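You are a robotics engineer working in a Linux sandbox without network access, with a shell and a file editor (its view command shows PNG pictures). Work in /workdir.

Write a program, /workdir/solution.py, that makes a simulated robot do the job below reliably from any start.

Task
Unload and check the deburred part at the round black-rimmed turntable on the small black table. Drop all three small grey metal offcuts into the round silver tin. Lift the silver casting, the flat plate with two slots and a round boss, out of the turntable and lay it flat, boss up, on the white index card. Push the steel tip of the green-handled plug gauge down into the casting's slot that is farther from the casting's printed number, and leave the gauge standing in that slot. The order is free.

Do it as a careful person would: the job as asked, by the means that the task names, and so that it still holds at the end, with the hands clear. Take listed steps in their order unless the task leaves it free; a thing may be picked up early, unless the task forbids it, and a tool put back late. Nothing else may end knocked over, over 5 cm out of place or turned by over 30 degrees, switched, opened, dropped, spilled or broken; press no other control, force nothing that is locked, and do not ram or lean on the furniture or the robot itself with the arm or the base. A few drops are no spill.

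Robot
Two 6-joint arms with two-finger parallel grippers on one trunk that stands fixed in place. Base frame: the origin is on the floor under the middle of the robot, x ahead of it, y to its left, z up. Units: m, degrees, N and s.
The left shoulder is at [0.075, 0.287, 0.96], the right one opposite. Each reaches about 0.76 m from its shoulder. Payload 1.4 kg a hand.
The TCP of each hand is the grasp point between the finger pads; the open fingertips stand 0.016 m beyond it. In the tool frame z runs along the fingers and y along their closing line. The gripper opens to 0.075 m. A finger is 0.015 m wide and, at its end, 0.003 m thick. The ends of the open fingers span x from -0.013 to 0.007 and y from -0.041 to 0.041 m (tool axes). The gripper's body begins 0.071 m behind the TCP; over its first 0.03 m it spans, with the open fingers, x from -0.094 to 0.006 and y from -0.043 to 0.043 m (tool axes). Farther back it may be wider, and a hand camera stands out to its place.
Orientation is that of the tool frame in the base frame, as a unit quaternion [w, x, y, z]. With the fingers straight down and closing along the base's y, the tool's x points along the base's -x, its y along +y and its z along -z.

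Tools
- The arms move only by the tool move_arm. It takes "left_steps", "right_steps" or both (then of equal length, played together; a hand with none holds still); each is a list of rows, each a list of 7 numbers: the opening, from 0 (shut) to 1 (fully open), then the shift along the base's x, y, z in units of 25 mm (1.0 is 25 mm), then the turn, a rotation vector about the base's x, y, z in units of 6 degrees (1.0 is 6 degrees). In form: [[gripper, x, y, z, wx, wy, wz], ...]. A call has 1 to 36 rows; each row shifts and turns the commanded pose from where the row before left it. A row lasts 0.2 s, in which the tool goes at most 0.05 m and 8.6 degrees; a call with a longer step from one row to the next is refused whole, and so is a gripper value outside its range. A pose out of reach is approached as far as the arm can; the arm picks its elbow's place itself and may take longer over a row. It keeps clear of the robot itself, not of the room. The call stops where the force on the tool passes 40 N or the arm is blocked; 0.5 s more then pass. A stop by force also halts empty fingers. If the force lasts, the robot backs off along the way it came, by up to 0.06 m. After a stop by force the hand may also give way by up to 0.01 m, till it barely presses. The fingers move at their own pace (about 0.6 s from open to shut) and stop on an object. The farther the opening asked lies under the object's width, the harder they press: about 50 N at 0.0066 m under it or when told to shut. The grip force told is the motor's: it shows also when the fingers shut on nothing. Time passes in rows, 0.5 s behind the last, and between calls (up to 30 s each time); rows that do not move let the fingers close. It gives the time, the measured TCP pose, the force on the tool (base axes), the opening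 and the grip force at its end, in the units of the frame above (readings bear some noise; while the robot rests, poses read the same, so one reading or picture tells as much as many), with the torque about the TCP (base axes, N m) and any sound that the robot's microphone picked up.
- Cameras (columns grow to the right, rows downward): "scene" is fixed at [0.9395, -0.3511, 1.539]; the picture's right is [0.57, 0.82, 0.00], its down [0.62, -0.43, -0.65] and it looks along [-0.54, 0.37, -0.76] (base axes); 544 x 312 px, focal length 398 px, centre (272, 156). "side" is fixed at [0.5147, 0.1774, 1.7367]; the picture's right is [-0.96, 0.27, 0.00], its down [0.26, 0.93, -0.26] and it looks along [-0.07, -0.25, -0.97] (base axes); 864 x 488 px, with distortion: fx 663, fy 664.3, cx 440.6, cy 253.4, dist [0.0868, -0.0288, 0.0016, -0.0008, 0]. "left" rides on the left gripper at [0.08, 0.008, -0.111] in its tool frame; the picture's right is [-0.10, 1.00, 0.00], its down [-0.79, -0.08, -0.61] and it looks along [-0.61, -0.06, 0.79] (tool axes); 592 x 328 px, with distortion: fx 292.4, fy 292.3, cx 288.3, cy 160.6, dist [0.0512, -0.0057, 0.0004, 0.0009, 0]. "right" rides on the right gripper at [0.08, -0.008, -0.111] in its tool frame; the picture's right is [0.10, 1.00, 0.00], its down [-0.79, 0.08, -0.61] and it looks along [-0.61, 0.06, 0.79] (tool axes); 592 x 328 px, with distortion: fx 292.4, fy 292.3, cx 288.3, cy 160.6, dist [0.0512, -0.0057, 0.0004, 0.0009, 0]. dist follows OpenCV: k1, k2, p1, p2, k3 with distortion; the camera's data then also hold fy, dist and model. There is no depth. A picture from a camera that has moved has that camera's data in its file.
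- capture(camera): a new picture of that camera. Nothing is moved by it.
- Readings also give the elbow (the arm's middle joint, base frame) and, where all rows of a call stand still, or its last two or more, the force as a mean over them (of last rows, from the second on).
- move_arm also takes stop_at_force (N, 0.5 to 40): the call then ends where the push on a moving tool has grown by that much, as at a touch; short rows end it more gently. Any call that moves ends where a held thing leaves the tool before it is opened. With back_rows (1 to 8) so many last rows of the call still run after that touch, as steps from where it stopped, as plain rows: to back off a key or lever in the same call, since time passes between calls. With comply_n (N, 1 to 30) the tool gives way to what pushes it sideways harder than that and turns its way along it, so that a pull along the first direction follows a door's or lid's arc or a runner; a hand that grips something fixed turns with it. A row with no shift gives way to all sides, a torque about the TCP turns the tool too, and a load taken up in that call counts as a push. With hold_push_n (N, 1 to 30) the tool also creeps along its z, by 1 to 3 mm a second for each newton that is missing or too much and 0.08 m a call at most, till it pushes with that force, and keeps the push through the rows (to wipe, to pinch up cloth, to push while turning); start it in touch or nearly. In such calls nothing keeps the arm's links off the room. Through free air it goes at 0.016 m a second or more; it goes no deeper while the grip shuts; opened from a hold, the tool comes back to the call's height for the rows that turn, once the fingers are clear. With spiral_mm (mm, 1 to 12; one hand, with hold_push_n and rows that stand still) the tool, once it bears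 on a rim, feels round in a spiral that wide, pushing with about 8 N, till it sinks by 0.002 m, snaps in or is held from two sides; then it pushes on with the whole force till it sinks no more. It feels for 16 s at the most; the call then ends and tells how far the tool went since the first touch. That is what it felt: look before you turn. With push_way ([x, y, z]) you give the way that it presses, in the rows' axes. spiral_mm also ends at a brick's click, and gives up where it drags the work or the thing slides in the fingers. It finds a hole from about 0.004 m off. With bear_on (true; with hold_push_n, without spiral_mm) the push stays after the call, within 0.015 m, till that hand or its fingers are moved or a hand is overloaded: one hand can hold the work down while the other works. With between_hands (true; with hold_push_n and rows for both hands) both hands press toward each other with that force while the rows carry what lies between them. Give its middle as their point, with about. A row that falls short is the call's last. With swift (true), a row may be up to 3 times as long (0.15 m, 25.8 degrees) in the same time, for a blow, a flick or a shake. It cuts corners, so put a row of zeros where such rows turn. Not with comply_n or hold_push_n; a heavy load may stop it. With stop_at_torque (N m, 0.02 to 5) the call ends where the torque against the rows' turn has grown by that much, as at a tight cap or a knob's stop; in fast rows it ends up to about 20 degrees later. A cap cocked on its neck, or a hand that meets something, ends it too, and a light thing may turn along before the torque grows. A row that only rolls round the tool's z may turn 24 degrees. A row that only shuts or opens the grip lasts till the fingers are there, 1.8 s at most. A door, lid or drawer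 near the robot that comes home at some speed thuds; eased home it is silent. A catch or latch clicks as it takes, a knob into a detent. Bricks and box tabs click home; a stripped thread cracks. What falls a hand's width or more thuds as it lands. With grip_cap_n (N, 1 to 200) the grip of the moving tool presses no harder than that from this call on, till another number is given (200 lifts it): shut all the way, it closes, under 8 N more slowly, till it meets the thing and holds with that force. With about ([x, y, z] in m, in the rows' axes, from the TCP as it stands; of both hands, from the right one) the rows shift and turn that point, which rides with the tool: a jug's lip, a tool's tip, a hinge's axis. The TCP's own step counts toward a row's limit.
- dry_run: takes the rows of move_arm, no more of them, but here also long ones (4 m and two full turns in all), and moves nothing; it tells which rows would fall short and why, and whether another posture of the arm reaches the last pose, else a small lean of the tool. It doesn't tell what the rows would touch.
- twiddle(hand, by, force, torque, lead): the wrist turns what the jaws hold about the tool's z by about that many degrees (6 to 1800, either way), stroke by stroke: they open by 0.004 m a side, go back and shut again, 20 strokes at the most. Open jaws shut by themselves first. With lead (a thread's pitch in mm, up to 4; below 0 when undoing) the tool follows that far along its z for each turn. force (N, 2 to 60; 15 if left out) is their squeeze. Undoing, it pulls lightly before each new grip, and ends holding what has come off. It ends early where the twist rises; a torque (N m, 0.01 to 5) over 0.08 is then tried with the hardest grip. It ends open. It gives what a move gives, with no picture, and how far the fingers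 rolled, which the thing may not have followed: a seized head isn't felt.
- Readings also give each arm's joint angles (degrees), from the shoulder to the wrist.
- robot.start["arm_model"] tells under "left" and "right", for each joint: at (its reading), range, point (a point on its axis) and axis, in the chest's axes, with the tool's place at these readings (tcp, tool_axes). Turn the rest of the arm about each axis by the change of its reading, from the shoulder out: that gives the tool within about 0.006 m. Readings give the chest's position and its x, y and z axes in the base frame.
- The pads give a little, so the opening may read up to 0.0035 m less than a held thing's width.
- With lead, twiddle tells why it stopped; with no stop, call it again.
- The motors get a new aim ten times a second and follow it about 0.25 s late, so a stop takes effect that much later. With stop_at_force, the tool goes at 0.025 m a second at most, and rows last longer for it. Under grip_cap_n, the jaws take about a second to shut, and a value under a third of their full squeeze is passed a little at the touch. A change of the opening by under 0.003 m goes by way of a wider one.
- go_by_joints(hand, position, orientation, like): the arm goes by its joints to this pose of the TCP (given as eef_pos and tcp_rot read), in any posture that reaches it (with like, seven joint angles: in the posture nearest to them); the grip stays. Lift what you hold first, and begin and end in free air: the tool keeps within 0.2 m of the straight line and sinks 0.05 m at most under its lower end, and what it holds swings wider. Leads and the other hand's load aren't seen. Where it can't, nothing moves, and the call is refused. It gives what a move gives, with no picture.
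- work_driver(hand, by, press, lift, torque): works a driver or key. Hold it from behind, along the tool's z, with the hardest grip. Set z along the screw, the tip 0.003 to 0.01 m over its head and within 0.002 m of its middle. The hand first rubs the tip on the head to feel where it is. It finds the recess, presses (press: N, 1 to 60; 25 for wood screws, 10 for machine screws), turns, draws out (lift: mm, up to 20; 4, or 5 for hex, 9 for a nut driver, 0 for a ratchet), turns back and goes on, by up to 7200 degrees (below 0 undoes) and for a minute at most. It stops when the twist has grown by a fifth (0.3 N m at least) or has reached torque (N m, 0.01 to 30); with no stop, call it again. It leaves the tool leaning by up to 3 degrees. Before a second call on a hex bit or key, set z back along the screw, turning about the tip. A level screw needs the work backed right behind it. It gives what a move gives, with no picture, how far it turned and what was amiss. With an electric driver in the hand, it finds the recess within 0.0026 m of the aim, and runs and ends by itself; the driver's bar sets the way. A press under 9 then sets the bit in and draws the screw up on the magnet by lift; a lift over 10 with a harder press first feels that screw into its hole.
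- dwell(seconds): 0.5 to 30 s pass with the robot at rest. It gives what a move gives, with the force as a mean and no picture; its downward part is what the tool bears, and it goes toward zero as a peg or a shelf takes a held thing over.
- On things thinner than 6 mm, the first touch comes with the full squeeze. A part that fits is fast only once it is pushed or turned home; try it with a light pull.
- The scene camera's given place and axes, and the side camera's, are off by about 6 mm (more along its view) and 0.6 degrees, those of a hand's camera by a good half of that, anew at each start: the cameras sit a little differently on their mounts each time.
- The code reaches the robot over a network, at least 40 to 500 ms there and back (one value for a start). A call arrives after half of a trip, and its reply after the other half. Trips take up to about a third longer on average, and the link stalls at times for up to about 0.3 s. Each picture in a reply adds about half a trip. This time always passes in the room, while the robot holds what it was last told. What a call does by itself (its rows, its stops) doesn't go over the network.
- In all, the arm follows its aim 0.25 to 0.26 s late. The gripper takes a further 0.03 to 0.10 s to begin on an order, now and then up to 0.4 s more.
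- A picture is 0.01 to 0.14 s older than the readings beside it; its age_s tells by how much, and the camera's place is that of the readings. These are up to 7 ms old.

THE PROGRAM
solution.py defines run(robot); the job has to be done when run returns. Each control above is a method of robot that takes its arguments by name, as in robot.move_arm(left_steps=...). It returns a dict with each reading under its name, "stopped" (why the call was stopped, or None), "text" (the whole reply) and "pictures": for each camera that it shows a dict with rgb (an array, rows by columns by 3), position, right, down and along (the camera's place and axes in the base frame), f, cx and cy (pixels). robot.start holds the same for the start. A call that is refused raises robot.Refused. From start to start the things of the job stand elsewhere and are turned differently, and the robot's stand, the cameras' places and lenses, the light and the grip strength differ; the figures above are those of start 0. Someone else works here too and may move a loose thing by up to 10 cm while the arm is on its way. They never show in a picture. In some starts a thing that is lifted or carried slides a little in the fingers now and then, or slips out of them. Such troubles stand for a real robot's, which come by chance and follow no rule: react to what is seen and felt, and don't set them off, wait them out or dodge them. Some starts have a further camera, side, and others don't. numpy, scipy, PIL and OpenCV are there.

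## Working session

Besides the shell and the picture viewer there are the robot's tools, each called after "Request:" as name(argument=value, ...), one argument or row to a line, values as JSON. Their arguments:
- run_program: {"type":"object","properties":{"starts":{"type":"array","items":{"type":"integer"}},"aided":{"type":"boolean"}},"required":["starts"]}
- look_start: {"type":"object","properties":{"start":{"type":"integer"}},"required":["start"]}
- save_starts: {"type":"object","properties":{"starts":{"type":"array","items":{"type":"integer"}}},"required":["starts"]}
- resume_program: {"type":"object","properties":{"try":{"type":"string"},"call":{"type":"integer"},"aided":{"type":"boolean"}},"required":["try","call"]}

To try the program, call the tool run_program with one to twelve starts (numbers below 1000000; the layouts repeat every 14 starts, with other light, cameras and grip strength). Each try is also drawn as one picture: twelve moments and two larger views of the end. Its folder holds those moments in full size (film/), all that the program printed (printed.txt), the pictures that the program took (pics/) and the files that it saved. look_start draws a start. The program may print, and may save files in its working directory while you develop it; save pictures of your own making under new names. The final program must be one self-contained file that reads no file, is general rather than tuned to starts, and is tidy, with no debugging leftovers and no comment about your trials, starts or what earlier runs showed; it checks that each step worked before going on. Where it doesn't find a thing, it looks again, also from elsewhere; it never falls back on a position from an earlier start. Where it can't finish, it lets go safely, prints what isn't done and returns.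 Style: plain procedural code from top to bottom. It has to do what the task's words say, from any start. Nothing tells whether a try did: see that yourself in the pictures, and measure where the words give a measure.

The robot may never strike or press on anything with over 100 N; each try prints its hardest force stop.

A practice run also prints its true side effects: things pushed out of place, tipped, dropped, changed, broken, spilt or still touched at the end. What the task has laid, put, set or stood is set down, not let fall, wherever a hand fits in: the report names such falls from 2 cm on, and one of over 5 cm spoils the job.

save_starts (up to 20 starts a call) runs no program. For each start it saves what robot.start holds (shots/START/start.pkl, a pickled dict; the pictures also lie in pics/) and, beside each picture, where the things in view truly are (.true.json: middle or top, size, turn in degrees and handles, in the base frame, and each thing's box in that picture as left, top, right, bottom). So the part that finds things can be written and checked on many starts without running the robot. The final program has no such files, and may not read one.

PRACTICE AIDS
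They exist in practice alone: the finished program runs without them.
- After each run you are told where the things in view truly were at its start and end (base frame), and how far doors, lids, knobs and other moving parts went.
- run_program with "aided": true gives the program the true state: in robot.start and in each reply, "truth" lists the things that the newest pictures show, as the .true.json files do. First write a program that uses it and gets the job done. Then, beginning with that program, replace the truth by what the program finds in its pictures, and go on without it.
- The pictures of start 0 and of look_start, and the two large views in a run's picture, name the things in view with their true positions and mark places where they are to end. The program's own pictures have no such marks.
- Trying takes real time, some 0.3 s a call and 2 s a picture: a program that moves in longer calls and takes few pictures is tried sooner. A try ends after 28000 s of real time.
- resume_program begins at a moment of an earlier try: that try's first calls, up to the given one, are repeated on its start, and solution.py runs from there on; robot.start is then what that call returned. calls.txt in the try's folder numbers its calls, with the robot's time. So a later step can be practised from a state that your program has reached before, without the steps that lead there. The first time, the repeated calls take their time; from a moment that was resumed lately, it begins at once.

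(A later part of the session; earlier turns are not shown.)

```bash
cd /workdir && cat src/4_look.py
```

```text
# ---------------------------------------------------------------- finding things

ON_TABLE = pose(UP * TABLE_HEIGHT)
SLIDING = spread(4, 6, 0.2, 0.1)
TURNTABLE_HEIGHT = 0.057
RESTS = dict(casting=[(raised(ON_TABLE, TURNTABLE_HEIGHT), range(0, 360, 4)), (raised(ON_TABLE, 0.001), range(0, 360, 4))],
             card=[(ON_TABLE, range(0, 180, 3))],
             tin=[(ON_TABLE, [0])],
             offcut=[(raised(ON_TABLE, 0.004), range(0, 360, 12))])
GAUGE_LYING = raised(ON_TABLE, 0.007) @ turned("y", -90) @ pose(-UP * 0.057)


def middle(thing):
    return apply(thing["T"], UP * 0.0425) if thing["kind"] == "gauge" else thing["T"][:3, 3]


def freedom(thing):
    """How a thing's pose may differ from a guess."""
    return spread(4, 3, 3, 3) if thing["kind"] == "casting" and thing["T"][2, 3] > TABLE_HEIGHT + 0.01 else SLIDING


def gauge_guesses(views, region, things):
    """Poses of the gauge, tip either way, along the greenest patches of the table."""
    grid = plane_grid(*region, TABLE_HEIGHT + 0.008, 0.002)
    visible = [visible_cells(view, grid, things) for view in views]
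    green = sum(sample(view["tone"], project(view, grid))[..., 3] * cells for view, cells in zip(views, visible))
    green, guesses = cv2.GaussianBlur(green / np.maximum(sum(visible), 1), (0, 0), 1.5), []
    for _ in range(2):
        near = np.linalg.norm(grid - grid.reshape(-1, 3)[green.argmax()], axis=2) < 0.06
        points = grid[near & (green > max(green.max() / 2, 0.3))]
        if len(points) > 40:
            centre = points.mean(0)
            yaw = heading(np.linalg.svd(points - centre, full_matrices=False)[2][0])
            guesses += [flat_pose(*centre[:2], 0, yaw + turn) @ GAUGE_LYING for turn in (0, 180)]
        green[near] = 0
    return guesses


def search(cell, kind, views, things):
    """Things of a kind that the views show on the table, best first, each with its support."""
    table = one(cell, "table")
    corners = apply(table["T"], at_height(TABLE_TOP / 1000, 0))
    region, small = (corners.min(0), corners.max(0)), kind == "offcut"
    if kind == "gauge":
        guesses = gauge_guesses(views, region, things)
    else:
        guesses = [T for rest, yaws in RESTS[kind] for T in
                   scan(views, kind, rest, region, yaws, things, 0.0015 if small else 0.003, 0.015, 10 if small else 3)]
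    found = []
    for T in guesses:
        thing = new_thing(kind, T)
        body = apply(T, SURFACES[kind])
        if inside_table(table, middle(thing)) > 0 and (depth_outside(body, things) < -0.002).mean() < 0.05:
            thing["support"] = refine(views, thing, things, freedom(thing), search=not small)[0]
            found.append(thing)
    return sorted(found, key=lambda thing: -thing["support"])


def find_table(views):
    """The table, with the fixed views corrected by it; None if they don't show it."""
    found = []
    for view in views:
        for T in scan([view], "table", ON_TABLE, ((0.1, -0.7), (1.1, 0.6)), range(-44, 45, 2), [], 0.004, 0.04, 3):
            table = new_thing("table", T)
            found.append((refine([view], table, [], spread(6, 1.5, 6, 0.6))[0], table))
    value, table = max(found, key=lambda f: f[0], default=(0, None))
    if value < 0.4:
        return None
    table["T"] = flat_pose(*table["T"][:2, 3], TABLE_HEIGHT, heading(table["T"][:3, 0]))
    free = [(view, view["T"], spread(6, 0.6)) for view in views] + [(table, table["T"], spread(20, 3, 0.1, 0.01))]
    for view in views:
        register(view, [table], spread(8, 0.8))
    fit(views, [table], free, (2, 1.5, 1.2, 1))
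    return table


# ---------------------------------------------------------------- looking

RAILS = 262
LEAST_SUPPORT = dict(casting=0.4, tin=0.35, card=0.5, gauge=0.3, offcut=0.3)
SURVEY_SPOTS = [[("right", -0.12, -0.28), ("right", -0.11, -0.14), ("left", -0.12, 0.03)],
                [("right", -0.05, -0.30), ("right", -0.14, -0.20), ("right", 0.02, -0.12), ("left", -0.15, -0.04),
                 ("left", 0.02, 0.05)]]


def camera_mount(arm, picture):
    """Where a hand's camera truly sits in the tool frame, by the outline of the open fingers."""
    view = make_view(picture)
    view["T"] = np.linalg.inv(arm["read"]) @ view["T"]
    view["pivot"], view["valid"][RAILS:] = view["T"][:3, 3], False
    given = view["T"]
    value, _ = register(view, [dict(model=finger_outline(), T=np.eye(4))], spread(3, 0.35))
    return view["T"] if value > 0.4 else given


def capture(cell, camera):
    return make_view(cell["robot"].capture(camera=camera)["pictures"][camera])


def mask_arms(view, arms):
    for arm in arms:
        for part in arm_body(arm):
            mask_out(view, part)


def fixed_views(cell):
    views = [dict(capture(cell, name), T=T) for name, T in cell["cameras"].items()]
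    for view in views:
        mask_arms(view, cell["arms"].values())
    return views


def hand_view(cell, arm):
    """A picture from a hand's camera; the things in it correct where the hand is taken to be."""
    view, T = capture(cell, arm["side"]), true_pose(arm)
    view.update(T=T @ arm["mount"], pivot=T[:3, 3])
    view["valid"][RAILS:] = False
    mask_out(view, dict(T=T, model=dict(solids=hand_at(T, arm["width"])["model"]["solids"][:4])))
    mask_arms(view, [other_arm(cell, arm)])
    landmarks = [thing for thing in cell["things"] if thing["sure"]]
    expected, rest = view["T"], others(cell, *landmarks)
    for deviations in (spread(2.5, 0.6), spread(7, 2))[len(arm["samples"]) < 2:]:
        view["T"] = expected
        value, count = register(view, landmarks, deviations, rest)
        if value > 0.4 and count > 15:
            information = fit([view], landmarks, [(view, expected, deviations)], (1.2,), rest)
            covariance = np.linalg.inv(information / 4 + np.diag(spread(30, 8) ** -2.0)) + np.diag(spread(0.4, 0.1) ** 2)
            learn_error(arm, step_between(arm["read"], view["T"] @ np.linalg.inv(arm["mount"])), covariance)
            break
    view["T"] = true_pose(arm) @ arm["mount"]
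    if arm["held"]:
        arm["held"]["T"] = true_pose(arm) @ arm["grip"]
    return view


def park(cell, arm):
    """Take a hand back beside the trunk, out of the other's way."""
    y = one(cell, "table")["T"][1, 3] + 0.06 if arm["side"] == "left" else -0.42
    goal = pose((0.27, y, 0.98)) @ hand_pose(0, 0)
    return distance(true_pose(arm), goal) < 0.04 or travel(cell, arm, goal, within=0.02)


def watch(cell, arm, targets, away, avoid=(), turn=0):
    """Point a hand's camera at some points from about that far away, clear of things to avoid."""
    centre, options = targets.mean(0), []
    things, outward = obstacles(cell, arm) + list(avoid), heading(centre - arm["base"])
    for swing, lean, farther in product(range(-60, 61, 15), range(0, 50, 8), (0, 0.03, 0.06, 0.1)):
        T = hand_pose(outward + swing, lean)
        sight = (T @ arm["mount"])[:3, :3] @ unit(np.array([0, -0.27, 1]))
        T = pose(centre - (away + farther) * sight - apply(T, arm["mount"][:3, 3])) @ T
        options.append((abs(swing - turn) / 60 + lean / 40 + farther / 0.05, T))

    def penalty(T):
        if not reaches(arm, T):
            return np.inf
        covered = hidden(targets, apply(T, arm["mount"][:3, 3]), things).mean()
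        return 4 * covered + tightness(clearance(T, FULL_OPENING, things + [air_over_table(cell)]), 0.015, 0.03)

    _, best = best_option(options, penalty)
    set_opening(cell, arm, FULL_OPENING)
    return best is not None and travel(cell, arm, *best, within=0.02)


def find_again(cell, kind, views, left_out=()):
    """Search the table for a thing of a kind and enter it; what isn't found is no longer sure."""
    thing = one(cell, kind)
    unsure = [other for other in cell["things"] if not other["sure"] and other["kind"] == "offcut"]
    found = search(cell, kind, views, others(cell, thing, *unsure, *left_out))
    seen = bool(found) and found[0]["support"] > LEAST_SUPPORT[kind]
    if seen and thing:
        thing["T"] = found[0]["T"]
    elif seen:
        thing = found[0]
        cell["things"].append(thing)
    if thing:
        thing["sure"] = seen
    return seen


def find_offcuts(cell, views):
    """Enter the offcuts that lie on the table, as many as are not yet in the tin."""
    cell["things"] = others(cell, *[thing for thing in all_of(cell, "offcut") if not is_held(cell, thing)])
    for thing in search(cell, "offcut", views, cell["things"]):
        taken = cell["empty spots"] + [other["T"] for other in all_of(cell, "offcut")]
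        if (len(all_of(cell, "offcut")) < cell["offcuts left"] and thing["support"] > LEAST_SUPPORT["offcut"]
                and all(distance(thing["T"], T) > 0.012 for T in taken)):
            cell["things"].append(thing)


def is_held(cell, thing):
    return any(arm["held"] is thing for arm in cell["arms"].values())


def survey(cell):
    """Look the table over with the free hands and the fixed cameras, each time from other places."""
    views, table, number = [], one(cell, "table"), cell["surveys"]
    cell["surveys"] += 1
    for side, x, y in SURVEY_SPOTS[number % 2]:
        arm, spot = cell["arms"][side], apply(table["T"], [(x, y, 0.01)])
        if not arm["held"]:
            park(cell, other_arm(cell, arm))
            if watch(cell, arm, spot, 0.24, turn=(0, 30, -30)[number % 3]):
                views.append(hand_view(cell, arm))
    views += fixed_views(cell)
    for kind in ("casting", "tin", "card", "gauge"):
        thing = one(cell, kind)
        if thing and is_held(cell, thing):
            continue
        if thing and refine(views, thing, others(cell, thing), freedom(thing))[0] > LEAST_SUPPORT[kind]:
            thing["sure"] = True
        else:
            find_again(cell, kind, views)
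    find_offcuts(cell, views)


def is_missing(cell, thing, views):
    """Whether the views should show a thing but don't."""
    rest = others(cell, thing)
    value, count = support(views, [thing], rest)
    if count < (20 if thing["kind"] == "offcut" else 30) or value > LEAST_SUPPORT[thing["kind"]]:
        return False
    return refine(views, dict(thing), rest, freedom(thing))[0] < LEAST_SUPPORT[thing["kind"]]


def all_in_place(cell, views):
    """Check the loose things against new views and find those again that were moved."""
    missing = [thing for thing in cell["things"]
               if thing["sure"] and thing["kind"] != "table" and is_missing(cell, thing, views)]
    before = [thing["T"] for thing in missing]
    for thing in missing:
        if thing["kind"] != "offcut":
            find_again(cell, thing["kind"], views)
            continue
        found = search(cell, "offcut", views, others(cell, thing))
        found = [other for other in found if distance(other["T"], thing["T"]) < 0.13]
        if found and found[0]["support"] > LEAST_SUPPORT["offcut"]:
            thing["T"] = found[0]["T"]
        else:
            thing["sure"] = False
    return all(thing["sure"] and distance(thing["T"], T) < 0.005 for thing, T in zip(missing, before))
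```

```bash
cd /workdir && cat src/5_job.py; cat src/debug.py; cat dev.py; cat ov.py; cat mkres.py
```

```text
# ---------------------------------------------------------------- picking up

HOVER = 0.06


def backed_off(T, height):
    """A hand pose drawn back to a height above itself, halfway between upward and along the fingers."""
    way = UP - T[:3, 2]
    return pose(way / way[2] * height) @ T


def just_above_table(T, opening, gap):
    """A hand pose shifted up or down till its fingertips are that far from the table."""
    tips = [(x, y * (opening / 2 + 0.003), 0.016) for x in (-0.007, 0.007) for y in (-1, 1)]
    return raised(T, TABLE_HEIGHT + gap - apply(T, tips)[:, 2].min())


def without_table_top(things):
    """Obstacles for fingers that are meant to come down to the table."""
    table = next(thing for thing in things if thing["kind"] == "table")
    top, *fixtures = table["model"]["solids"]
    return [thing for thing in things if thing is not table] + [
        dict(table, model=dict(solids=fixtures)), dict(table, model=dict(solids=[top]), T=raised(table["T"], -0.007))]


def grasp_penalty(arm, T, opening, things, height=HOVER):
    if not reaches(arm, T, backed_off(T, height)):
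        return np.inf
    return tightness(min(clearance(backed_off(T, h), opening, things) for h in (0, 0.02, 0.04)), 0.002, 0.008)


def approach(cell, arm, thing, grasp, opening, height=HOVER):
    """Bring the open fingers round a thing, looking on the way; fails if anything is not as expected."""
    relative = np.linalg.inv(thing["T"]) @ grasp
    if not travel(cell, arm, backed_off(grasp, height), within=0.006):
        return False
    views = [hand_view(cell, arm), *fixed_views(cell)]
    if not all_in_place(cell, views):
        return False
    refine(views[:1], thing, others(cell, thing), freedom(thing) / 2)
    set_opening(cell, arm, opening)
    if move_straight(cell, arm, backed_off(thing["T"] @ relative, 0.02), 0.012, within=0.004):
        views = [hand_view(cell, arm)]
        if not is_missing(cell, thing, views):
            refine(views, thing, others(cell, thing), freedom(thing) / 2)
            if move_straight(cell, arm, thing["T"] @ relative, within=0.0015):
                return True
    withdraw(cell, arm, 0.04)
    return False


def close_on(cell, arm, thing, least, most):
    """Shut the fingers and tell whether they hold something of the right width."""
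    set_opening(cell, arm, 0)
    if least < arm["width"] < most:
        arm.update(held=thing, grip=np.linalg.inv(true_pose(arm)) @ thing["T"], held_width=arm["width"])
        thing["sure"] = False
    return arm["held"] is thing


def still_holds(arm):
    if arm["held"] and arm["width"] < arm["held_width"] / 2:
        arm.update(held=None, load=0)
    return arm["held"] is not None


def withdraw(cell, arm, height=HOVER):
    move_straight(cell, arm, backed_off(true_pose(arm), height), 0.012)


# ---------------------------------------------------------------- offcuts

def plan_offcut_grasp(cell, offcut):
    """The arm, hand pose and opening with which to take an offcut across its width."""
    yaw, centre, options = heading(offcut["T"][:3, 0]), offcut["T"][:3, 3], []
    things = without_table_top(others(cell, offcut) + cell["room"])
    for arm, flip, skew, lean, side, opening in product(cell["arms"].values(), (0, 180), (0, -12, 12, -24, 24),
                                                        range(-32, 49, 8), (0, -6, 6, -12, 12, -20, 20), (0.034, 0.026)):
        T = turned("z", yaw + flip + skew) @ turned("x", side) @ hand_pose(0, lean)
        if joints_for(arm, pose(centre) @ T)[2] > 0:
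            T = just_above_table(pose(centre - 0.012 * T[:3, 2]) @ T, opening, 0.0015)
            cost = (skew / 15) ** 2 + (lean / 25) ** 2 + (side / 10) ** 2 + (0.034 - opening) / 0.01
            options.append((cost, arm, T, opening))
    return best_option(options, lambda arm, T, opening: grasp_penalty(arm, T, opening, things))[1]


def plan_drop(cell, arm):
    """The hand pose in which to let go of an offcut, as deep in the tin as is safe."""
    tin, things, options = one(cell, "tin"), obstacles(cell, arm), []
    outward = heading(tin["T"][:3, 3] - arm["base"])
    for swing, lean, back, height in product((0, -25, 25, -50, 50), range(0, 49, 8), (-0.01, 0, 0.01, 0.018),
                                             (0.02, 0.03, 0.045, 0.06)):
        T = hand_pose(outward + swing, lean)
        spot = tin["T"][:3, 3] + UP * height - back * turned("z", outward + swing)[:3, 0]
        cost = abs(swing) / 100 + abs(lean - 16) / 50 + abs(back) / 0.03 + height / 0.012
        options.append((cost, pose(spot - apply(T, arm["grip"][:3, 3])) @ T, 0.07 - height))

    def penalty(T, rise):
        if not reaches(arm, T, raised(T, rise)):
            return np.inf
        return tightness(clearance(T, arm["width"] + 0.012, things), 0.004, 0.012)

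    return best_option(options, penalty)[1]


def drop_in_tin(cell, arm):
    """Carry the held offcut over the tin, make sure of the tin, and let go inside it."""
    tin = one(cell, "tin")
    for _ in range(4):
        if not tin["sure"]:
            survey(cell)
        plan = plan_drop(cell, arm)
        if not plan or not travel(cell, arm, raised(*plan), within=0.006) or not still_holds(arm):
            return False
        goal, view = np.linalg.inv(tin["T"]) @ plan[0], hand_view(cell, arm)
        if is_missing(cell, tin, [view]):
            find_again(cell, "tin", [view, *fixed_views(cell)])
        else:
            refine([view], tin, others(cell, tin), spread(3, 0.01, 0.2), search=False)
            move_straight(cell, arm, tin["T"] @ goal, within=0.004)
            cell["things"] = others(cell, arm["held"])
            set_opening(cell, arm, arm["held_width"] + 0.012)
            arm["held"] = None
            move_straight(cell, arm, raised(tin["T"] @ goal, plan[1]), 0.012)
            return True
    return False


def clear_offcuts(cell):
    for _ in range(12):
        if not cell["offcuts left"]:
            return
        offcuts = [thing for thing in all_of(cell, "offcut") if thing["sure"]]
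        if not offcuts:
            survey(cell)
            continue
        offcut = max(offcuts, key=lambda thing: thing["T"][1, 3])
        plan = plan_offcut_grasp(cell, offcut)
        if plan is None:
            offcut["sure"] = False
            continue
        arm, grasp, opening = plan
        park(cell, other_arm(cell, arm))
        if not approach(cell, arm, offcut, grasp, opening):
            continue
        if not close_on(cell, arm, offcut, 0.004, 0.025):
            set_opening(cell, arm, opening)
            offcut["sure"] = False
        withdraw(cell, arm)
        if still_holds(arm) and drop_in_tin(cell, arm):
            cell["offcuts left"] -= 1


# ---------------------------------------------------------------- casting

CARRY_HEIGHT = 0.08


def measure_load(cell, arm, views, deviations):
    """Find how the held thing sits in the hand now; tells whether it was seen."""
    thing = arm["held"]
    seen = refine(views, thing, others(cell, thing), deviations)[0] > LEAST_SUPPORT[thing["kind"]]
    if seen:
        arm["grip"] = np.linalg.inv(true_pose(arm)) @ thing["T"]
    thing["T"] = true_pose(arm) @ arm["grip"]
    return seen


def casting_places(cell):
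    """For each yaw, where the casting lies most nearly on the card's middle and clear of its neighbours."""
    card, things = one(cell, "card"), without_table_top(others(cell, one(cell, "casting")) + cell["room"])[:-1]
    centre, size = card["T"][:3, 3], 0.002
    grid = plane_grid(centre - 0.16, centre + 0.16, TABLE_HEIGHT, size)
    gaps = np.min([depth_outside(grid.reshape(-1, 3) + UP * z, things, 0.02) for z in (0.004, 0.02, 0.035, 0.048)], 0)
    spots = apply(card["T"], plane_grid((-0.046, -0.034), (0.047, 0.035), 0.002, size).reshape(-1, 3))
    off_centre = np.linalg.norm(apply(np.linalg.inv(card["T"]), spots)[:, :2] / [0.014, 0.010], axis=1)
    plate, places = SURFACES["casting"][SURFACES["casting"][:, 2] < 0.001], []
    for yaw in range(-180, 180, 5):
        i, j = ((spots[:, None, :2] + apply(turned("z", yaw), plate)[:, :2] - grid[0, 0, :2]) / size).round().astype(int).T
        costs = off_centre ** 1.5 + tightness(gaps.reshape(grid.shape[:2])[i, j].min(0), 0.002, 0.007)
        places.append((costs.min(), flat_pose(*spots[costs.argmin()], yaw)))
    return places


def best_place(arm, grip, places, things):
    """The cost and the hand pose of the best place for the casting, held as given."""
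    def penalty(T):
        return tightness(clearance(T, 0.065, things), 0.004, 0.012) if reaches(arm, T, raised(T, CARRY_HEIGHT)) else np.inf

    options = [(cost, place @ np.linalg.inv(grip)) for cost, place in places]
    options = [(cost + (joints_for(arm, T)[5] / 90) ** 2, T) for cost, T in options]
    return best_option(options, penalty)


def plan_casting_grasp(cell):
    """The arm and the grasp round the boss that can both lift the casting and lay it on the card."""
    casting, places, options = one(cell, "casting"), casting_places(cell), []
    things, boss = without_table_top(others(cell, casting) + cell["room"]), apply(casting["T"], BOSS)
    for arm, swing, lean in product(cell["arms"].values(), range(-48, 49, 8), range(10, 71, 5)):
        azimuth = heading(boss - arm["base"]) + swing - heading(casting["T"][:3, 0])
        T = casting["T"] @ pose(BOSS + UP * 0.004) @ hand_pose(azimuth, lean)
        options.append((2 * np.cos(np.radians(azimuth)) ** 2 + (swing / 50) ** 2 + ((lean - 30) / 30) ** 2, arm, T))
    least = min(cost for cost, _ in places)

    def penalty(arm, T):
        narrow = grasp_penalty(arm, T, 0.065, things, 0.045) if reaches(arm, raised(T, 0.035)) else np.inf
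        if narrow < np.inf:
            narrow += best_place(arm, np.linalg.inv(T) @ casting["T"], places, things)[0] - least
        return narrow

    return best_option(options, penalty)[1]


def plan_casting_place(cell, arm):
    things = without_table_top(obstacles(cell, arm, with_other_arm=False))
    return best_place(arm, arm["grip"], casting_places(cell), things)[1]


def card_corners(cell):
    return apply(one(cell, "card")["T"], at_height(rectangle(0, 0, 0.1, 0.06), 0.003))


def set_down_casting(cell, arm):
    """Carry the casting over the card, watched by the other hand, and lower it till it rests."""
    helper = other_arm(cell, arm)
    for _ in range(5):
        plan = plan_casting_place(cell, arm)
        if not plan or not travel(cell, arm, raised(*plan, CARRY_HEIGHT), low=True, within=0.008) or not still_holds(arm):
            return False
        views = [hand_view(cell, helper), hand_view(cell, arm), *fixed_views(cell)]
        if measure_load(cell, arm, views, spread(4, 4)) and all_in_place(cell, views):
            break
    plan = plan_casting_place(cell, arm)
    if not plan:
        return False
    place = plan[0] @ arm["grip"]
    move_straight(cell, arm, raised(*plan, 0.012), 0.012, within=0.004)
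    measure_load(cell, arm, [hand_view(cell, helper), hand_view(cell, arm)], spread(3, 3))
    move_straight(cell, arm, raised(place @ np.linalg.inv(arm["grip"]), -0.004), 0.005)
    return still_holds(arm)


def let_go(cell, arm, opening):
    thing = arm["held"]
    arm.update(held=None, load=0)
    set_opening(cell, arm, opening)
    return thing


def place_casting(cell):
    for _ in range(1):
        plan = plan_casting_grasp(cell)
        arm, grasp = plan
        casting, helper = one(cell, "casting"), other_arm(cell, arm)
        park(cell, arm)
        over_card = pose(one(cell, "card")["T"][:3, 3] - casting["T"][:3, 3] * [1, 1, 0] - UP * TABLE_HEIGHT)
        watch(cell, helper, card_corners(cell), 0.3, [dict(casting, T=over_card @ casting["T"]), hand_at(over_card @ grasp, 0.06)])
        if not approach(cell, arm, casting, grasp, 0.065, 0.045):
            continue
        if close_on(cell, arm, casting, 0.03, 0.045):
            arm["load"] = 1
            move_straight(cell, arm, raised(true_pose(arm), 0.03), 0.005, within=0.008)
            measure_load(cell, arm, [hand_view(cell, arm), hand_view(cell, helper), *fixed_views(cell)], spread(5, 6))
            set_down_casting(cell, arm)
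            let_go(cell, arm, 0.065)
            withdraw(cell, arm, 0.045)
            views = [hand_view(cell, arm), hand_view(cell, helper), *fixed_views(cell)]
            refine(views, casting, others(cell, casting), spread(4, 3, 2, 2))
            casting["sure"] = True


# ---------------------------------------------------------------- the job

def room(table):
    """Further things to keep clear of: the trunk's beam, the bench to the left, the pins round the turntable."""
    return [dict(kind="room", model=model([], [prism(*block)]), T=T) for block, T in (
        ((rectangle(30, 0, 280, 900), 0, 870), np.eye(4)),
        ((rectangle(0, 550, 2000, 500), -700, 700), table["T"]),
        ((circle(0, 0, 97), 0, 58), table["T"]))]


def set_up(robot):
    """The state of the work: both arms, the fixed cameras and the things found."""
    start = robot.start
    cell = {"robot": robot, "arms": {}, "things": [], "room": [], "cameras": {},
            "surveys": 0, "offcuts left": 3, "empty spots": []}
    for side, y in (("left", 0.3), ("right", -0.3)):
        cell["arms"][side] = dict(side=side, base=np.array(start["chest position"]) + [0.06, y, 0], opening=FULL_OPENING,
                                  held=None, grip=None, load=0, droop=np.zeros(6), friction=FRICTION, samples=[],
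                                  errors=ERROR_USUAL, seen_at=np.zeros((0, 4, 4)), local_errors=np.zeros((0, 6)))
    take_readings(cell, start)
    for side, arm in cell["arms"].items():
        arm.update(command=arm["read"], mount=camera_mount(arm, start["pictures"][side]))
    views = {name: make_view(start["pictures"][name]) for name in ("scene", "side") if name in start["pictures"]}
    for view in views.values():
        mask_arms(view, cell["arms"].values())
    table = find_table(list(views.values()))
    cell["things"].append(table)
    cell["cameras"] = {name: view["T"] for name, view in views.items()}
    cell["room"] = room(table)
    for kind in ("casting", "tin", "card", "gauge"):
        find_again(cell, kind, list(views.values()))
    for thing in all_of(cell, "casting"):
        thing["sure"] = False
    return cell


def run(robot):
    cell = set_up(robot)
    survey(cell)
    clear_offcuts(cell)
    place_casting(cell)


# ================= debug hooks
import pickle, time, traceback, sys, copy
np.set_printoptions(precision=1, suppress=True, linewidth=220, legacy='1.25')
DBG = dict(calls=0, clock=0, pics=0, truth=None, depth=0, log=[], t0=time.time(), cell=None, moves=[])
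NAMES={'finished casting':'casting','index card':'card','offcut tin':'tin','sprue offcut':'offcut','plug gauge':'gauge'}
DBGF=open('dbg.txt','w')
def P(*a): print('[%d]'%DBG['calls'], ' '*DBG['depth'], *a, file=DBGF, flush=True)
def mm(s): return '%s %s'%(np.array(s[:3])*1e3, np.degrees(s[3:]))
class Proxy:
    def __init__(s, r):
        s.r=r; s.start=r.start; s.Refused=r.Refused
        if OPT.get('noside') and 'pictures' in s.start: s.start['pictures'].pop('side',None)
    def __getattr__(s, n):
        def f(**k):
            r=getattr(s.r,n)(**k); DBG['calls']+=1; DBG['clock']=r.get('clock',DBG['clock'])
            if r.get('truth'): DBG['truth']=r['truth']
            if n!='capture':
                extra=[l for l in r['text'].split('\n') if not l.startswith(('left_','right_','clock','chest')) and 'joints allow' not in l]
                if r['stopped'] or extra: P('!!',r['stopped'],' | '.join(extra)[:400])
                DBG['moves'].append((DBG['calls'],k,{a:b for a,b in r.items() if a not in('text','truth','pictures')}))
            return r
        return f
def strip(cell):
    def th(t): return t and {k:v for k,v in t.items() if k!='model'}
    c={k:v for k,v in cell.items() if k not in('robot','things','arms','room')}
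    c['things']=[th(t) for t in cell['things']]; c['room']=cell['room']
    c['arms']={s:dict(a,held=next((i for i,t in enumerate(cell['things']) if t is a['held']),None)) for s,a in cell['arms'].items()}
    return copy.deepcopy(c)
def unstrip(c,robot):
    c=copy.deepcopy(c); c['robot']=robot
    for t in c['things']: t['model']=MODELS[t['kind']]
    for a in c['arms'].values(): a['held']=None if a['held'] is None else c['things'][a['held']]
    return c
def centre_of(t): return apply(t['T'],UP*.023) if t['kind']=='casting' else apply(t['T'],UP*.025) if t['kind']=='tin' else middle(t)
def vs_truth(t):
    if not DBG['truth'] or 'offset' not in DBG: return ''
    c=[(np.array(x['centre'])+DBG['offset'],x) for x in DBG['truth'] if NAMES.get(x['name'])==t['kind']]
    if not c: return 'unseen'
    p,x=min(c,key=lambda c:np.linalg.norm(c[0]-centre_of(t)))
    return 'err%s yaw %.0f/%s tilt %.1f/%s'%((centre_of(t)-p)*1e3,heading(t['T'][:3,0]),x['yaw'],tilt(t['T']),x['tilt'])
def show(cell):
    for t in cell['things']: P('  .',t['kind'],(centre_of(t)*1e3).round(),'sure' if t['sure'] else 'UNSURE','%.2f'%t.get('support',0),vs_truth(t))
def trace(name, after=None, before=None):
    f=globals()[name]
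    def g(*a,**k):
        if before: before(*a,**k)
        DBG['depth']+=1
        try: r=f(*a,**k)
        finally: DBG['depth']-=1
        if after: after(r,*a,**k)
        else: P(name,'->',r if isinstance(r,(bool,np.bool_,type(None),float,int)) else type(r).__name__)
        return r
    globals()[name]=g
def t_view(v,cell,arm):
    e=hand_error(arm,arm['read']); DBG['pics']+=1
    sup=' '.join('%s %.2f/%d'%(t['kind'][:3],*s) for t in cell['things'] for s in [support([v],[t],others(cell,t))] if s[1]>3)
    P('view',arm['side'],'e',mm(e),'d',mm(e-DBG['e0']),'' if len(arm['samples'])>DBG['n0'] else 'NOT REGISTERED',sup)
    DBG['log'].append(dict(call=DBG['calls'],cam=arm['side'],T=v['T'],K=v['K'],valid=np.packbits(v['valid']),cell=strip(cell),truth=DBG['truth']))
def b_view(cell,arm): DBG['e0']=hand_error(arm,arm['read']); DBG['n0']=len(arm['samples'])
def t_fixed(vs,cell):
    for k,(n,v) in enumerate(zip(cell['cameras'],vs)):
        DBG['log'].append(dict(call=DBG['calls']-len(vs)+1+k,cam=n,T=v['T'],K=v['K'],valid=np.packbits(v['valid']),cell=strip(cell),truth=DBG['truth']))
def t_move(name):
    def t(r,cell,arm,goal,*a,**k):
        if OPT.get('verbose') or not r: P(name,arm['side'],r,'n',DBG['calls']-DBG['c0'+name],'to',(goal[:3,3]*1e3).round(),'miss',mm(step_between(goal,true_pose(arm))),'F',arm['force'],'w %.1f'%(arm['width']*1e3))
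    trace(name,t,lambda *a,**k:DBG.__setitem__('c0'+name,DBG['calls']))
def t_setup(cell,robot):
    DBG['cell']=cell
    c=[x for x in robot.start.get('truth') or [] if x['name']=='finished casting']; DBG['truth']=robot.start.get('truth')
    if c: DBG['offset']=one(cell,'table')['T'][:3,3]-[c[0]['centre'][0]+.0015,c[0]['centre'][1]+.0005,.74]; P('offset',DBG['offset']*1e3)
    for a in cell['arms'].values(): P('mount',a['mount'][:3,3]*1e3)
def checkpoint(name):
    def b(cell,*a,**k):
        P('>>',name); DBG['log'].append(dict(call=DBG['calls'],mark=name,cell=strip(cell),offset=DBG.get('offset')))
    return b
trace('hand_view',t_view,b_view); trace('fixed_views',t_fixed); trace('set_up',t_setup)
t_move('travel'); t_move('move_straight')
trace('survey',lambda r,cell,*a,**k:(P('survey'),show(cell)),checkpoint('survey'))
trace('is_missing',lambda r,cell,t,v: r and P('MISSING',t['kind'],vs_truth(t)))
trace('find_again',lambda r,cell,kind,*a,**k: (not r or cell['surveys']) and P('find_again',kind,r,one(cell,kind) and vs_truth(one(cell,kind))))
trace('close_on',lambda r,cell,arm,t,*a,**k: P('close_on',t['kind'],r,'w %.1f'%(arm['width']*1e3),vs_truth(t),'F',arm['force']))
def pose_txt(T): return '%s az %.0f lean %.0f side %.0f'%((T[:3,3]*1e3).round(),heading(T[:3,1])-90,np.degrees(np.arcsin(-T[2,0])),np.degrees(np.arcsin(T[2,1])))
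def t_plan(name):
    def t(r,*a,**k):
        P(name,'%.1fs'%(time.time()-DBG['tp']),None if r is None else [x['side'] if isinstance(x,dict) else pose_txt(x) if getattr(x,'shape',0)==(4,4) else round(x,3) if isinstance(x,float) else '.' for x in r])
    trace(name,t,lambda *a,**k:DBG.__setitem__('tp',time.time()))
for n in list(globals()):
    if n.startswith('plan_'): t_plan(n)
trace('measure_load',lambda r,cell,arm,views,*a,**k: P('measure_load',r,'sup',['%.2f/%d'%support([v],[arm['held']],others(cell,arm['held'])) for v in views],vs_truth(arm['held']),'grip',mm(step_between(DBG['g0'],arm['grip'])),'w %.1f'%(arm['width']*1e3)),lambda cell,arm,*a,**k:DBG.__setitem__('g0',arm['grip']))
for n in ('approach','drop_in_tin'): trace(n)
for n in ('clear_offcuts','place_casting','stand_gauge','set_down_casting','insert_gauge','turn_gauge'):
    if n in globals(): trace(n,None,checkpoint(n))
_run=run
def run(robot):
    robot=Proxy(robot)
    try:
        if 'experiment' in globals(): experiment(robot)
        else: _run(robot)
    except Exception: traceback.print_exc(file=sys.stdout); traceback.print_exc(file=DBGF)
    finally:
        if DBG['cell']: DBG['log'].append(dict(call=DBG['calls'],mark='end',cell=strip(DBG['cell']),offset=DBG.get('offset')))
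        pickle.dump(dict(log=DBG['log'],moves=DBG['moves']),open('log.pkl','wb')); P('clock %.0fs real %.0fs cpu %.0fs'%(DBG['clock'],time.time()-DBG['t0'],time.process_time()))
import glob,time,sys,pickle,json
exec(''.join(open(f).read() for f in sorted(glob.glob('/workdir/src/[0-9]_*.py'))))
from tools import load,truth,sheet,save,up,gam,rd
np.set_printoptions(precision=2,suppress=True,linewidth=200,legacy='1.25')
def overlay(view,things,k=2,box=None,g=.7,occ=()):
    im=up(gam(view['rgb'],g),k).copy(); im[up(view['valid'].astype(np.uint8),k)==0]//=2
    for t in things:
        e=edge_points(view,t,[*things,*occ],3)
        for p in e['pixels']: cv2.circle(im,tuple(int(x) for x in ((p+.5)*k-.5).round()),0,(255,0,0) if t.get('kind')=='table' else (255,255,0),-1)
    if box is not None:
        P=(project(view,box)*k).astype(int); a=np.maximum(P.min(0),0); b=P.max(0); im=im[a[1]:b[1],a[0]:b[0]]
    return im
NAMES={'finished casting':'casting','index card':'card','offcut tin':'tin','sprue offcut':'offcut','plug gauge':'gauge'}
def true_list(tr): return [(NAMES[t['name']],np.array(t['centre']),t['yaw']) for t in tr if t['name'] in NAMES]
import copy
def unstrip(c):
    c=copy.deepcopy(c)
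    for t in c['things']: t['model']=MODELS[t['kind']]
    for a in c['arms'].values(): a['held']=None if a['held'] is None else c['things'][a['held']]
    return c
def rundir(n): return glob.glob('/workdir/runs/%03d_*'%n)[0]
def runlog(n):
    R=pickle.load(open(rundir(n)+'/log.pkl','rb')); V=[l for l in R['log'] if 'cam' in l]
    F=[f[:-5] for f in sorted(glob.glob(rundir(n)+'/pics/*.json'),key=lambda f:int(f.split('/')[-1].split('_')[0])) if '.true' not in f and '/000_' not in f][-len(V):]
    for l,f in zip(V,F): assert f.endswith(l['cam']); l['file']=f
    return R
def logview(n,l):
    v=make_view(rd(l['file'])); v['Tpic']=v['T']; v['T']=l['T']; v['valid']=np.unpackbits(l['valid'])[:v['valid'].size].reshape(v['valid'].shape)>0
    c=unstrip(l['cell'])
    if l['cam'] in c['arms']: v['pivot']=(v['T']@np.linalg.inv(c['arms'][l['cam']]['mount']))[:3,3]
    return v,c
def mm(s): return '%s %s'%((np.array(s[:3])*1e3).round(1), np.degrees(s[3:]).round(2))
def fake_cell(s,offcuts=False):
    tr=true_list(truth(s)); c=[t for t in tr if t[0]=='casting'][0][1]; d=load(s)
    table=new_thing('table',pose((c[0]+.0015,c[1]+.0005,.74))); things=[table]
    for k,p,y in tr:
        T=flat_pose(p[0],p[1],.74,y)
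        if k=='casting': T=raised(T,.056)@turned('y',3.3)
        if k=='offcut':
            T=raised(T,.004)
            if not offcuts: continue
        if k=='gauge': T=flat_pose(p[0],p[1],.747,y+90)@turned('y',-90)@pose(-UP*.0425)
        things.append(new_thing(k,T))
    cell={"robot": None, "arms": {}, "things": things, "cameras": {}, "surveys": 0, "offcuts left": 3, "empty spots": []}
    for side, y in (("left", 0.3), ("right", -0.3)):
        cell["arms"][side] = dict(side=side, base=np.array([0.06, y, .96]), opening=FULL_OPENING, held=None, grip=None, load=0, droop=np.zeros(6), friction=FRICTION, samples=[], errors=ERROR_USUAL, seen_at=np.zeros((0, 4, 4)), local_errors=np.zeros((0, 6)))
    take_readings(cell,d)
    for side,a in cell['arms'].items():
        a['mount']=np.linalg.inv(a['read'])@make_view(d['pictures'][side])['T']; a['read']=pose((.27,c[1]+.06 if side=='left' else -.42,.98))@hand_pose(0,0); a['command']=a['read']
    cell['room']=unstrip(pickle.load(open('/workdir/room.pkl','rb')))['room'] if False else room(table)
    return cell
def pose_txt(T): return '%s az %.0f lean %.0f side %.0f'%((T[:3,3]*1e3).round(),heading(T[:3,1])-90,np.degrees(np.arcsin(-T[2,0])),np.degrees(np.arcsin(T[2,1])))
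from dev import *
n=int(sys.argv[1]); calls=[int(x) for x in sys.argv[2].split(',')]; k=float(sys.argv[3]) if len(sys.argv)>3 else 1
L={l['call']:l for l in runlog(n)['log'] if 'cam' in l}; ims=[]
for c in calls:
    v,cell=logview(n,L[c]); box=None
    if L[c]['cam'] in('scene','side'): box=apply(one(cell,'table')['T'],prism(TABLE_TOP,0,100)/1000)
    if len(sys.argv)>4: t=one(cell,sys.argv[4]); box=middle(t)+np.array(list(product((-1,1),repeat=3)))*(float(sys.argv[5]) if len(sys.argv)>5 else .05)
    ims.append(overlay(v,cell['things'],k,box))
save('v/a.png',sheet(ims,min(len(ims),max(1,1400//max(i.shape[1] for i in ims)))))
"""mkres.py RUN CALL -> prints code that restores the cell logged last at or before CALL"""
from dev import *
import base64,zlib
R=pickle.load(open(rundir(int(sys.argv[1]))+'/log.pkl','rb')); call=int(sys.argv[2])
l=[l for l in R['log'] if l['call']<=call][-1]; off=[x['offset'] for x in R['log'] if 'offset' in x][0]
print('# state of call',l['call'],l.get('mark'),file=sys.stderr)
print('''def restore(robot):
    import base64,zlib
    c,off=pickle.loads(zlib.decompress(base64.b64decode(%r)))
    cell=unstrip(c,robot); DBG['cell']=cell; DBG['calls']=%d
    if off is not None: DBG['offset']=off
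    if 'left_eef_pos' in robot.start: take_readings(cell,robot.start)
    return cell
'''%(base64.b64encode(zlib.compress(pickle.dumps((l['cell'],off)))),call))
```

View /workdir/start0/pics/000_scene.png

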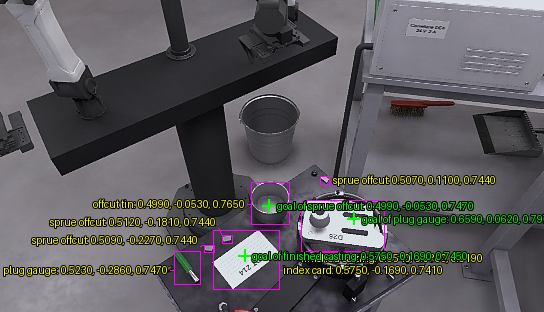

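View /workdir/start0/pics/000_side.png

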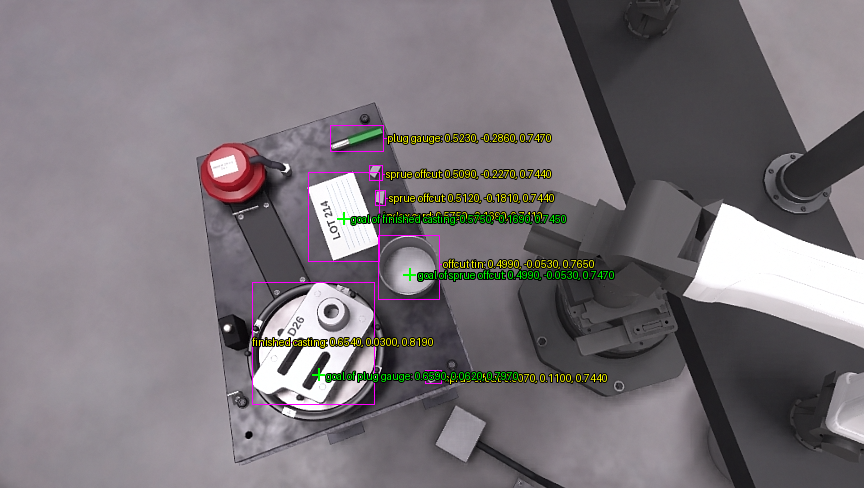

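```bash
cd /workdir && ls runs/ && ls runs/008_start1 && cat runs/008_start1/printed.txt | head; sed -n '/>> place_casting/,$p' runs/008_start1/dbg.txt | cut -c1-260; cat start0/pics/000_scene.true.json 2>/dev/null | head -50
```

```text
002_start0
003_start0
004_start1
005_start0
006_start0
007_start0
008_start1
008_start11
008_start9
calls.txt
dbg.txt
film
film.png
log.pkl
pics
printed.txt
solution.py
[87]  >> place_casting
[87]   plan_casting_grasp 5.9s ['left', '[654. 105. 826.] az -50 lean 60 side 4']
[88]   travel left True n 1 to [270. 201. 980.] miss [ 0.4 -0.8  0.6] [-0.6 -0.5  0.1] F [ 3.7 -1.7  2.4] w 23.7
[89]   travel right True n 1 to [ 492. -165.  837.] miss [-3.3 -0.6 -5.6] [-0.5  1.2 -0.3] F [-4.8 -1.5  2. ] w 74.9
[90]    travel left True n 1 to [637. 124. 871.] miss [-1.4  0.9 -4.3] [0.5 0.5 0.3] F [-10.3   2.    1.7] w 23.7
[91]    view left e [-1.9  6.4  0.6] [ 0.1 -1.2 -0.3] d [ 6.  -1.8  2.5] [-0.7 -0.3 -0.4]  tab 0.43/138 cas 0.82/208 tin 0.85/79 car 0.86/19 gau 0.66/53
[95]    move_straight left True n 1 to [645. 115. 846.] miss [-0.1  0.4 -0.2] [ 0.1  0.1 -0.2] F [-2.4  0.9  1.3] w 65.2
[96]    view left e [-1.2  8.3  0.6] [-0.2 -1.3 -0.2] d [-0.3  1.8 -0.4] [-0.3 -0.1  0.1]  tab 0.45/106 cas 0.81/395 tin 0.89/163 car 0.24/7 gau 0.65/23
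[98]    move_straight left True n 2 to [653. 105. 827.] miss [-0.7 -0.2 -1.3] [0.1 0.3 0.1] F [ 3.4 -0.1 -0.4] w 65.2
[98]   approach -> True
[99]   close_on casting True w 39.8 err[-1.1  0.6 -0.2] yaw -135/-135.0 tilt 3.9/3 F [ 3.8 -0.7 -0.2]
[105]   move_straight left False n 6 to [647. 107. 842.] miss [-8.4  2.4 -7.9] [-0.   3.5  0.1] F [-5.9  1.2 -4.9] w 39.9
[106]   view left e [-4.2  9.8 -0.7] [ 0.2 -0.4 -0.1] d [ 2.3 -0.2 10.8] [ 0.  -0.7  0.1]  tab 0.23/106 cas 0.12/464 tin 0.92/140 car 0.12/14 gau 0.53/40
[107]   view right e [-1.1  2.4 -3.9] [ 1.3  2.5 -1.1] d [1.4 0.2 0.5] [-0.1 -0.1 -0. ]  tab 0.65/503 cas 0.36/31 tin 0.64/75 car 1.03/63 gau 0.57/53
[109]   measure_load True sup ['0.86/464', '0.55/32', '0.35/126', '0.24/101'] err[-2.8  2.7  1.1] yaw -133/-135.0 tilt 10.2/10 grip [-4.3  0.1  5.6] [ -1.6 -12.6   0.6] w 39.9
[109]   >> set_down_casting
[109]    plan_casting_place 4.4s ['[ 584. -107.  774.] az -35 lean 47 side -1']
[111]    travel left True n 2 to [ 584. -107.  854.] miss [-4.7  1.9 -5.3] [ 1.   1.6 -0.2] F [-14.7  12.5  -6.6] w 39.9
[112]    view right e [-1.   2.3 -3.9] [ 1.4  2.5 -1.1] d [ 0.1 -0.1  0. ] [0.  0.1 0. ]  tab 0.61/454 cas 0.21/105 tin 0.79/75 car 1.01/63 gau 0.56/51
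[113]    view left e [-0.5  9.9 -2.4] [ 1.   0.3 -0.4] d [-3.7 -0.6 -3.4] [-0.3  0.6 -0.1]  tab 0.60/61 cas 0.67/464 car 0.87/24 gau 0.66/46
[115]    measure_load True sup ['0.29/107', '0.81/460', '0.81/122', '0.83/70'] err[-0.1 -0.4  2.2] yaw -122/-122.0 tilt 3.3/3 grip [-0.1  0.5  0.7] [1.7 1.  0.7] w 39.9
[115]    plan_casting_place 4.8s ['[ 584. -107.  774.] az -34 lean 48 side -1']
[118]    move_straight left True n 3 to [ 584. -107.  786.] miss [-2.   1.6 -2.1] [0.6 0.6 0.3] F [ 4.3 -3.8 -5.5] w 39.8
[119]    view right e [-0.9  2.3 -4. ] [ 1.4  2.5 -1. ] d [ 0.1  0.  -0.1] [ 0. -0.  0.]  tab 0.66/328 cas 0.33/133 tin 0.74/57 gau 0.59/51
[120]    view left e [ 0.2 10.4 -4.5] [ 1.1  0.2 -1. ] d [-1.   0.5 -2.4] [-0.1 -0.1 -0.6]  tab 0.54/236 cas 0.22/460 gau 0.54/89
[120]    measure_load True sup ['0.70/134', '0.82/462'] err[-1.4 -1.6  1.3] yaw -119/-119.0 tilt 8.0/7 grip [ 3.3 -2.2 -5.3] [-0.8  7.2 -1. ] w 39.8
[121]    move_straight left True n 1 to [ 586. -106.  770.] miss [-1.   1.8  4.2] [ 0.8  0.5 -0.2] F [ 6.3 -6.5 -7.2] w 39.8
[121]   set_down_casting -> True
[123]   move_straight left True n 1 to [ 578. -102.  845.] miss [11.6 -7.8 46.5] [-3.1 -5.4 -0.3] F [ 0.9  1.  -1.4] w 64.5
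[124]   view left e [ 0.8  8.7 -3. ] [ 0.9 -0.9 -0.4] d [-0.2 -0.4  0.7] [-0.1 -0.1 -0.1]  tab 0.43/28
[125]   view right e [-0.9  2.3 -4. ] [ 1.4  2.5 -1.1] d [ 0.   0.  -0.1] [-0. -0. -0.]  tab 0.64/477 cas 0.77/192 tin 0.68/76 gau 0.59/50
[127]  place_casting -> None
[127]  clock 318s real 538s cpu 101s
```

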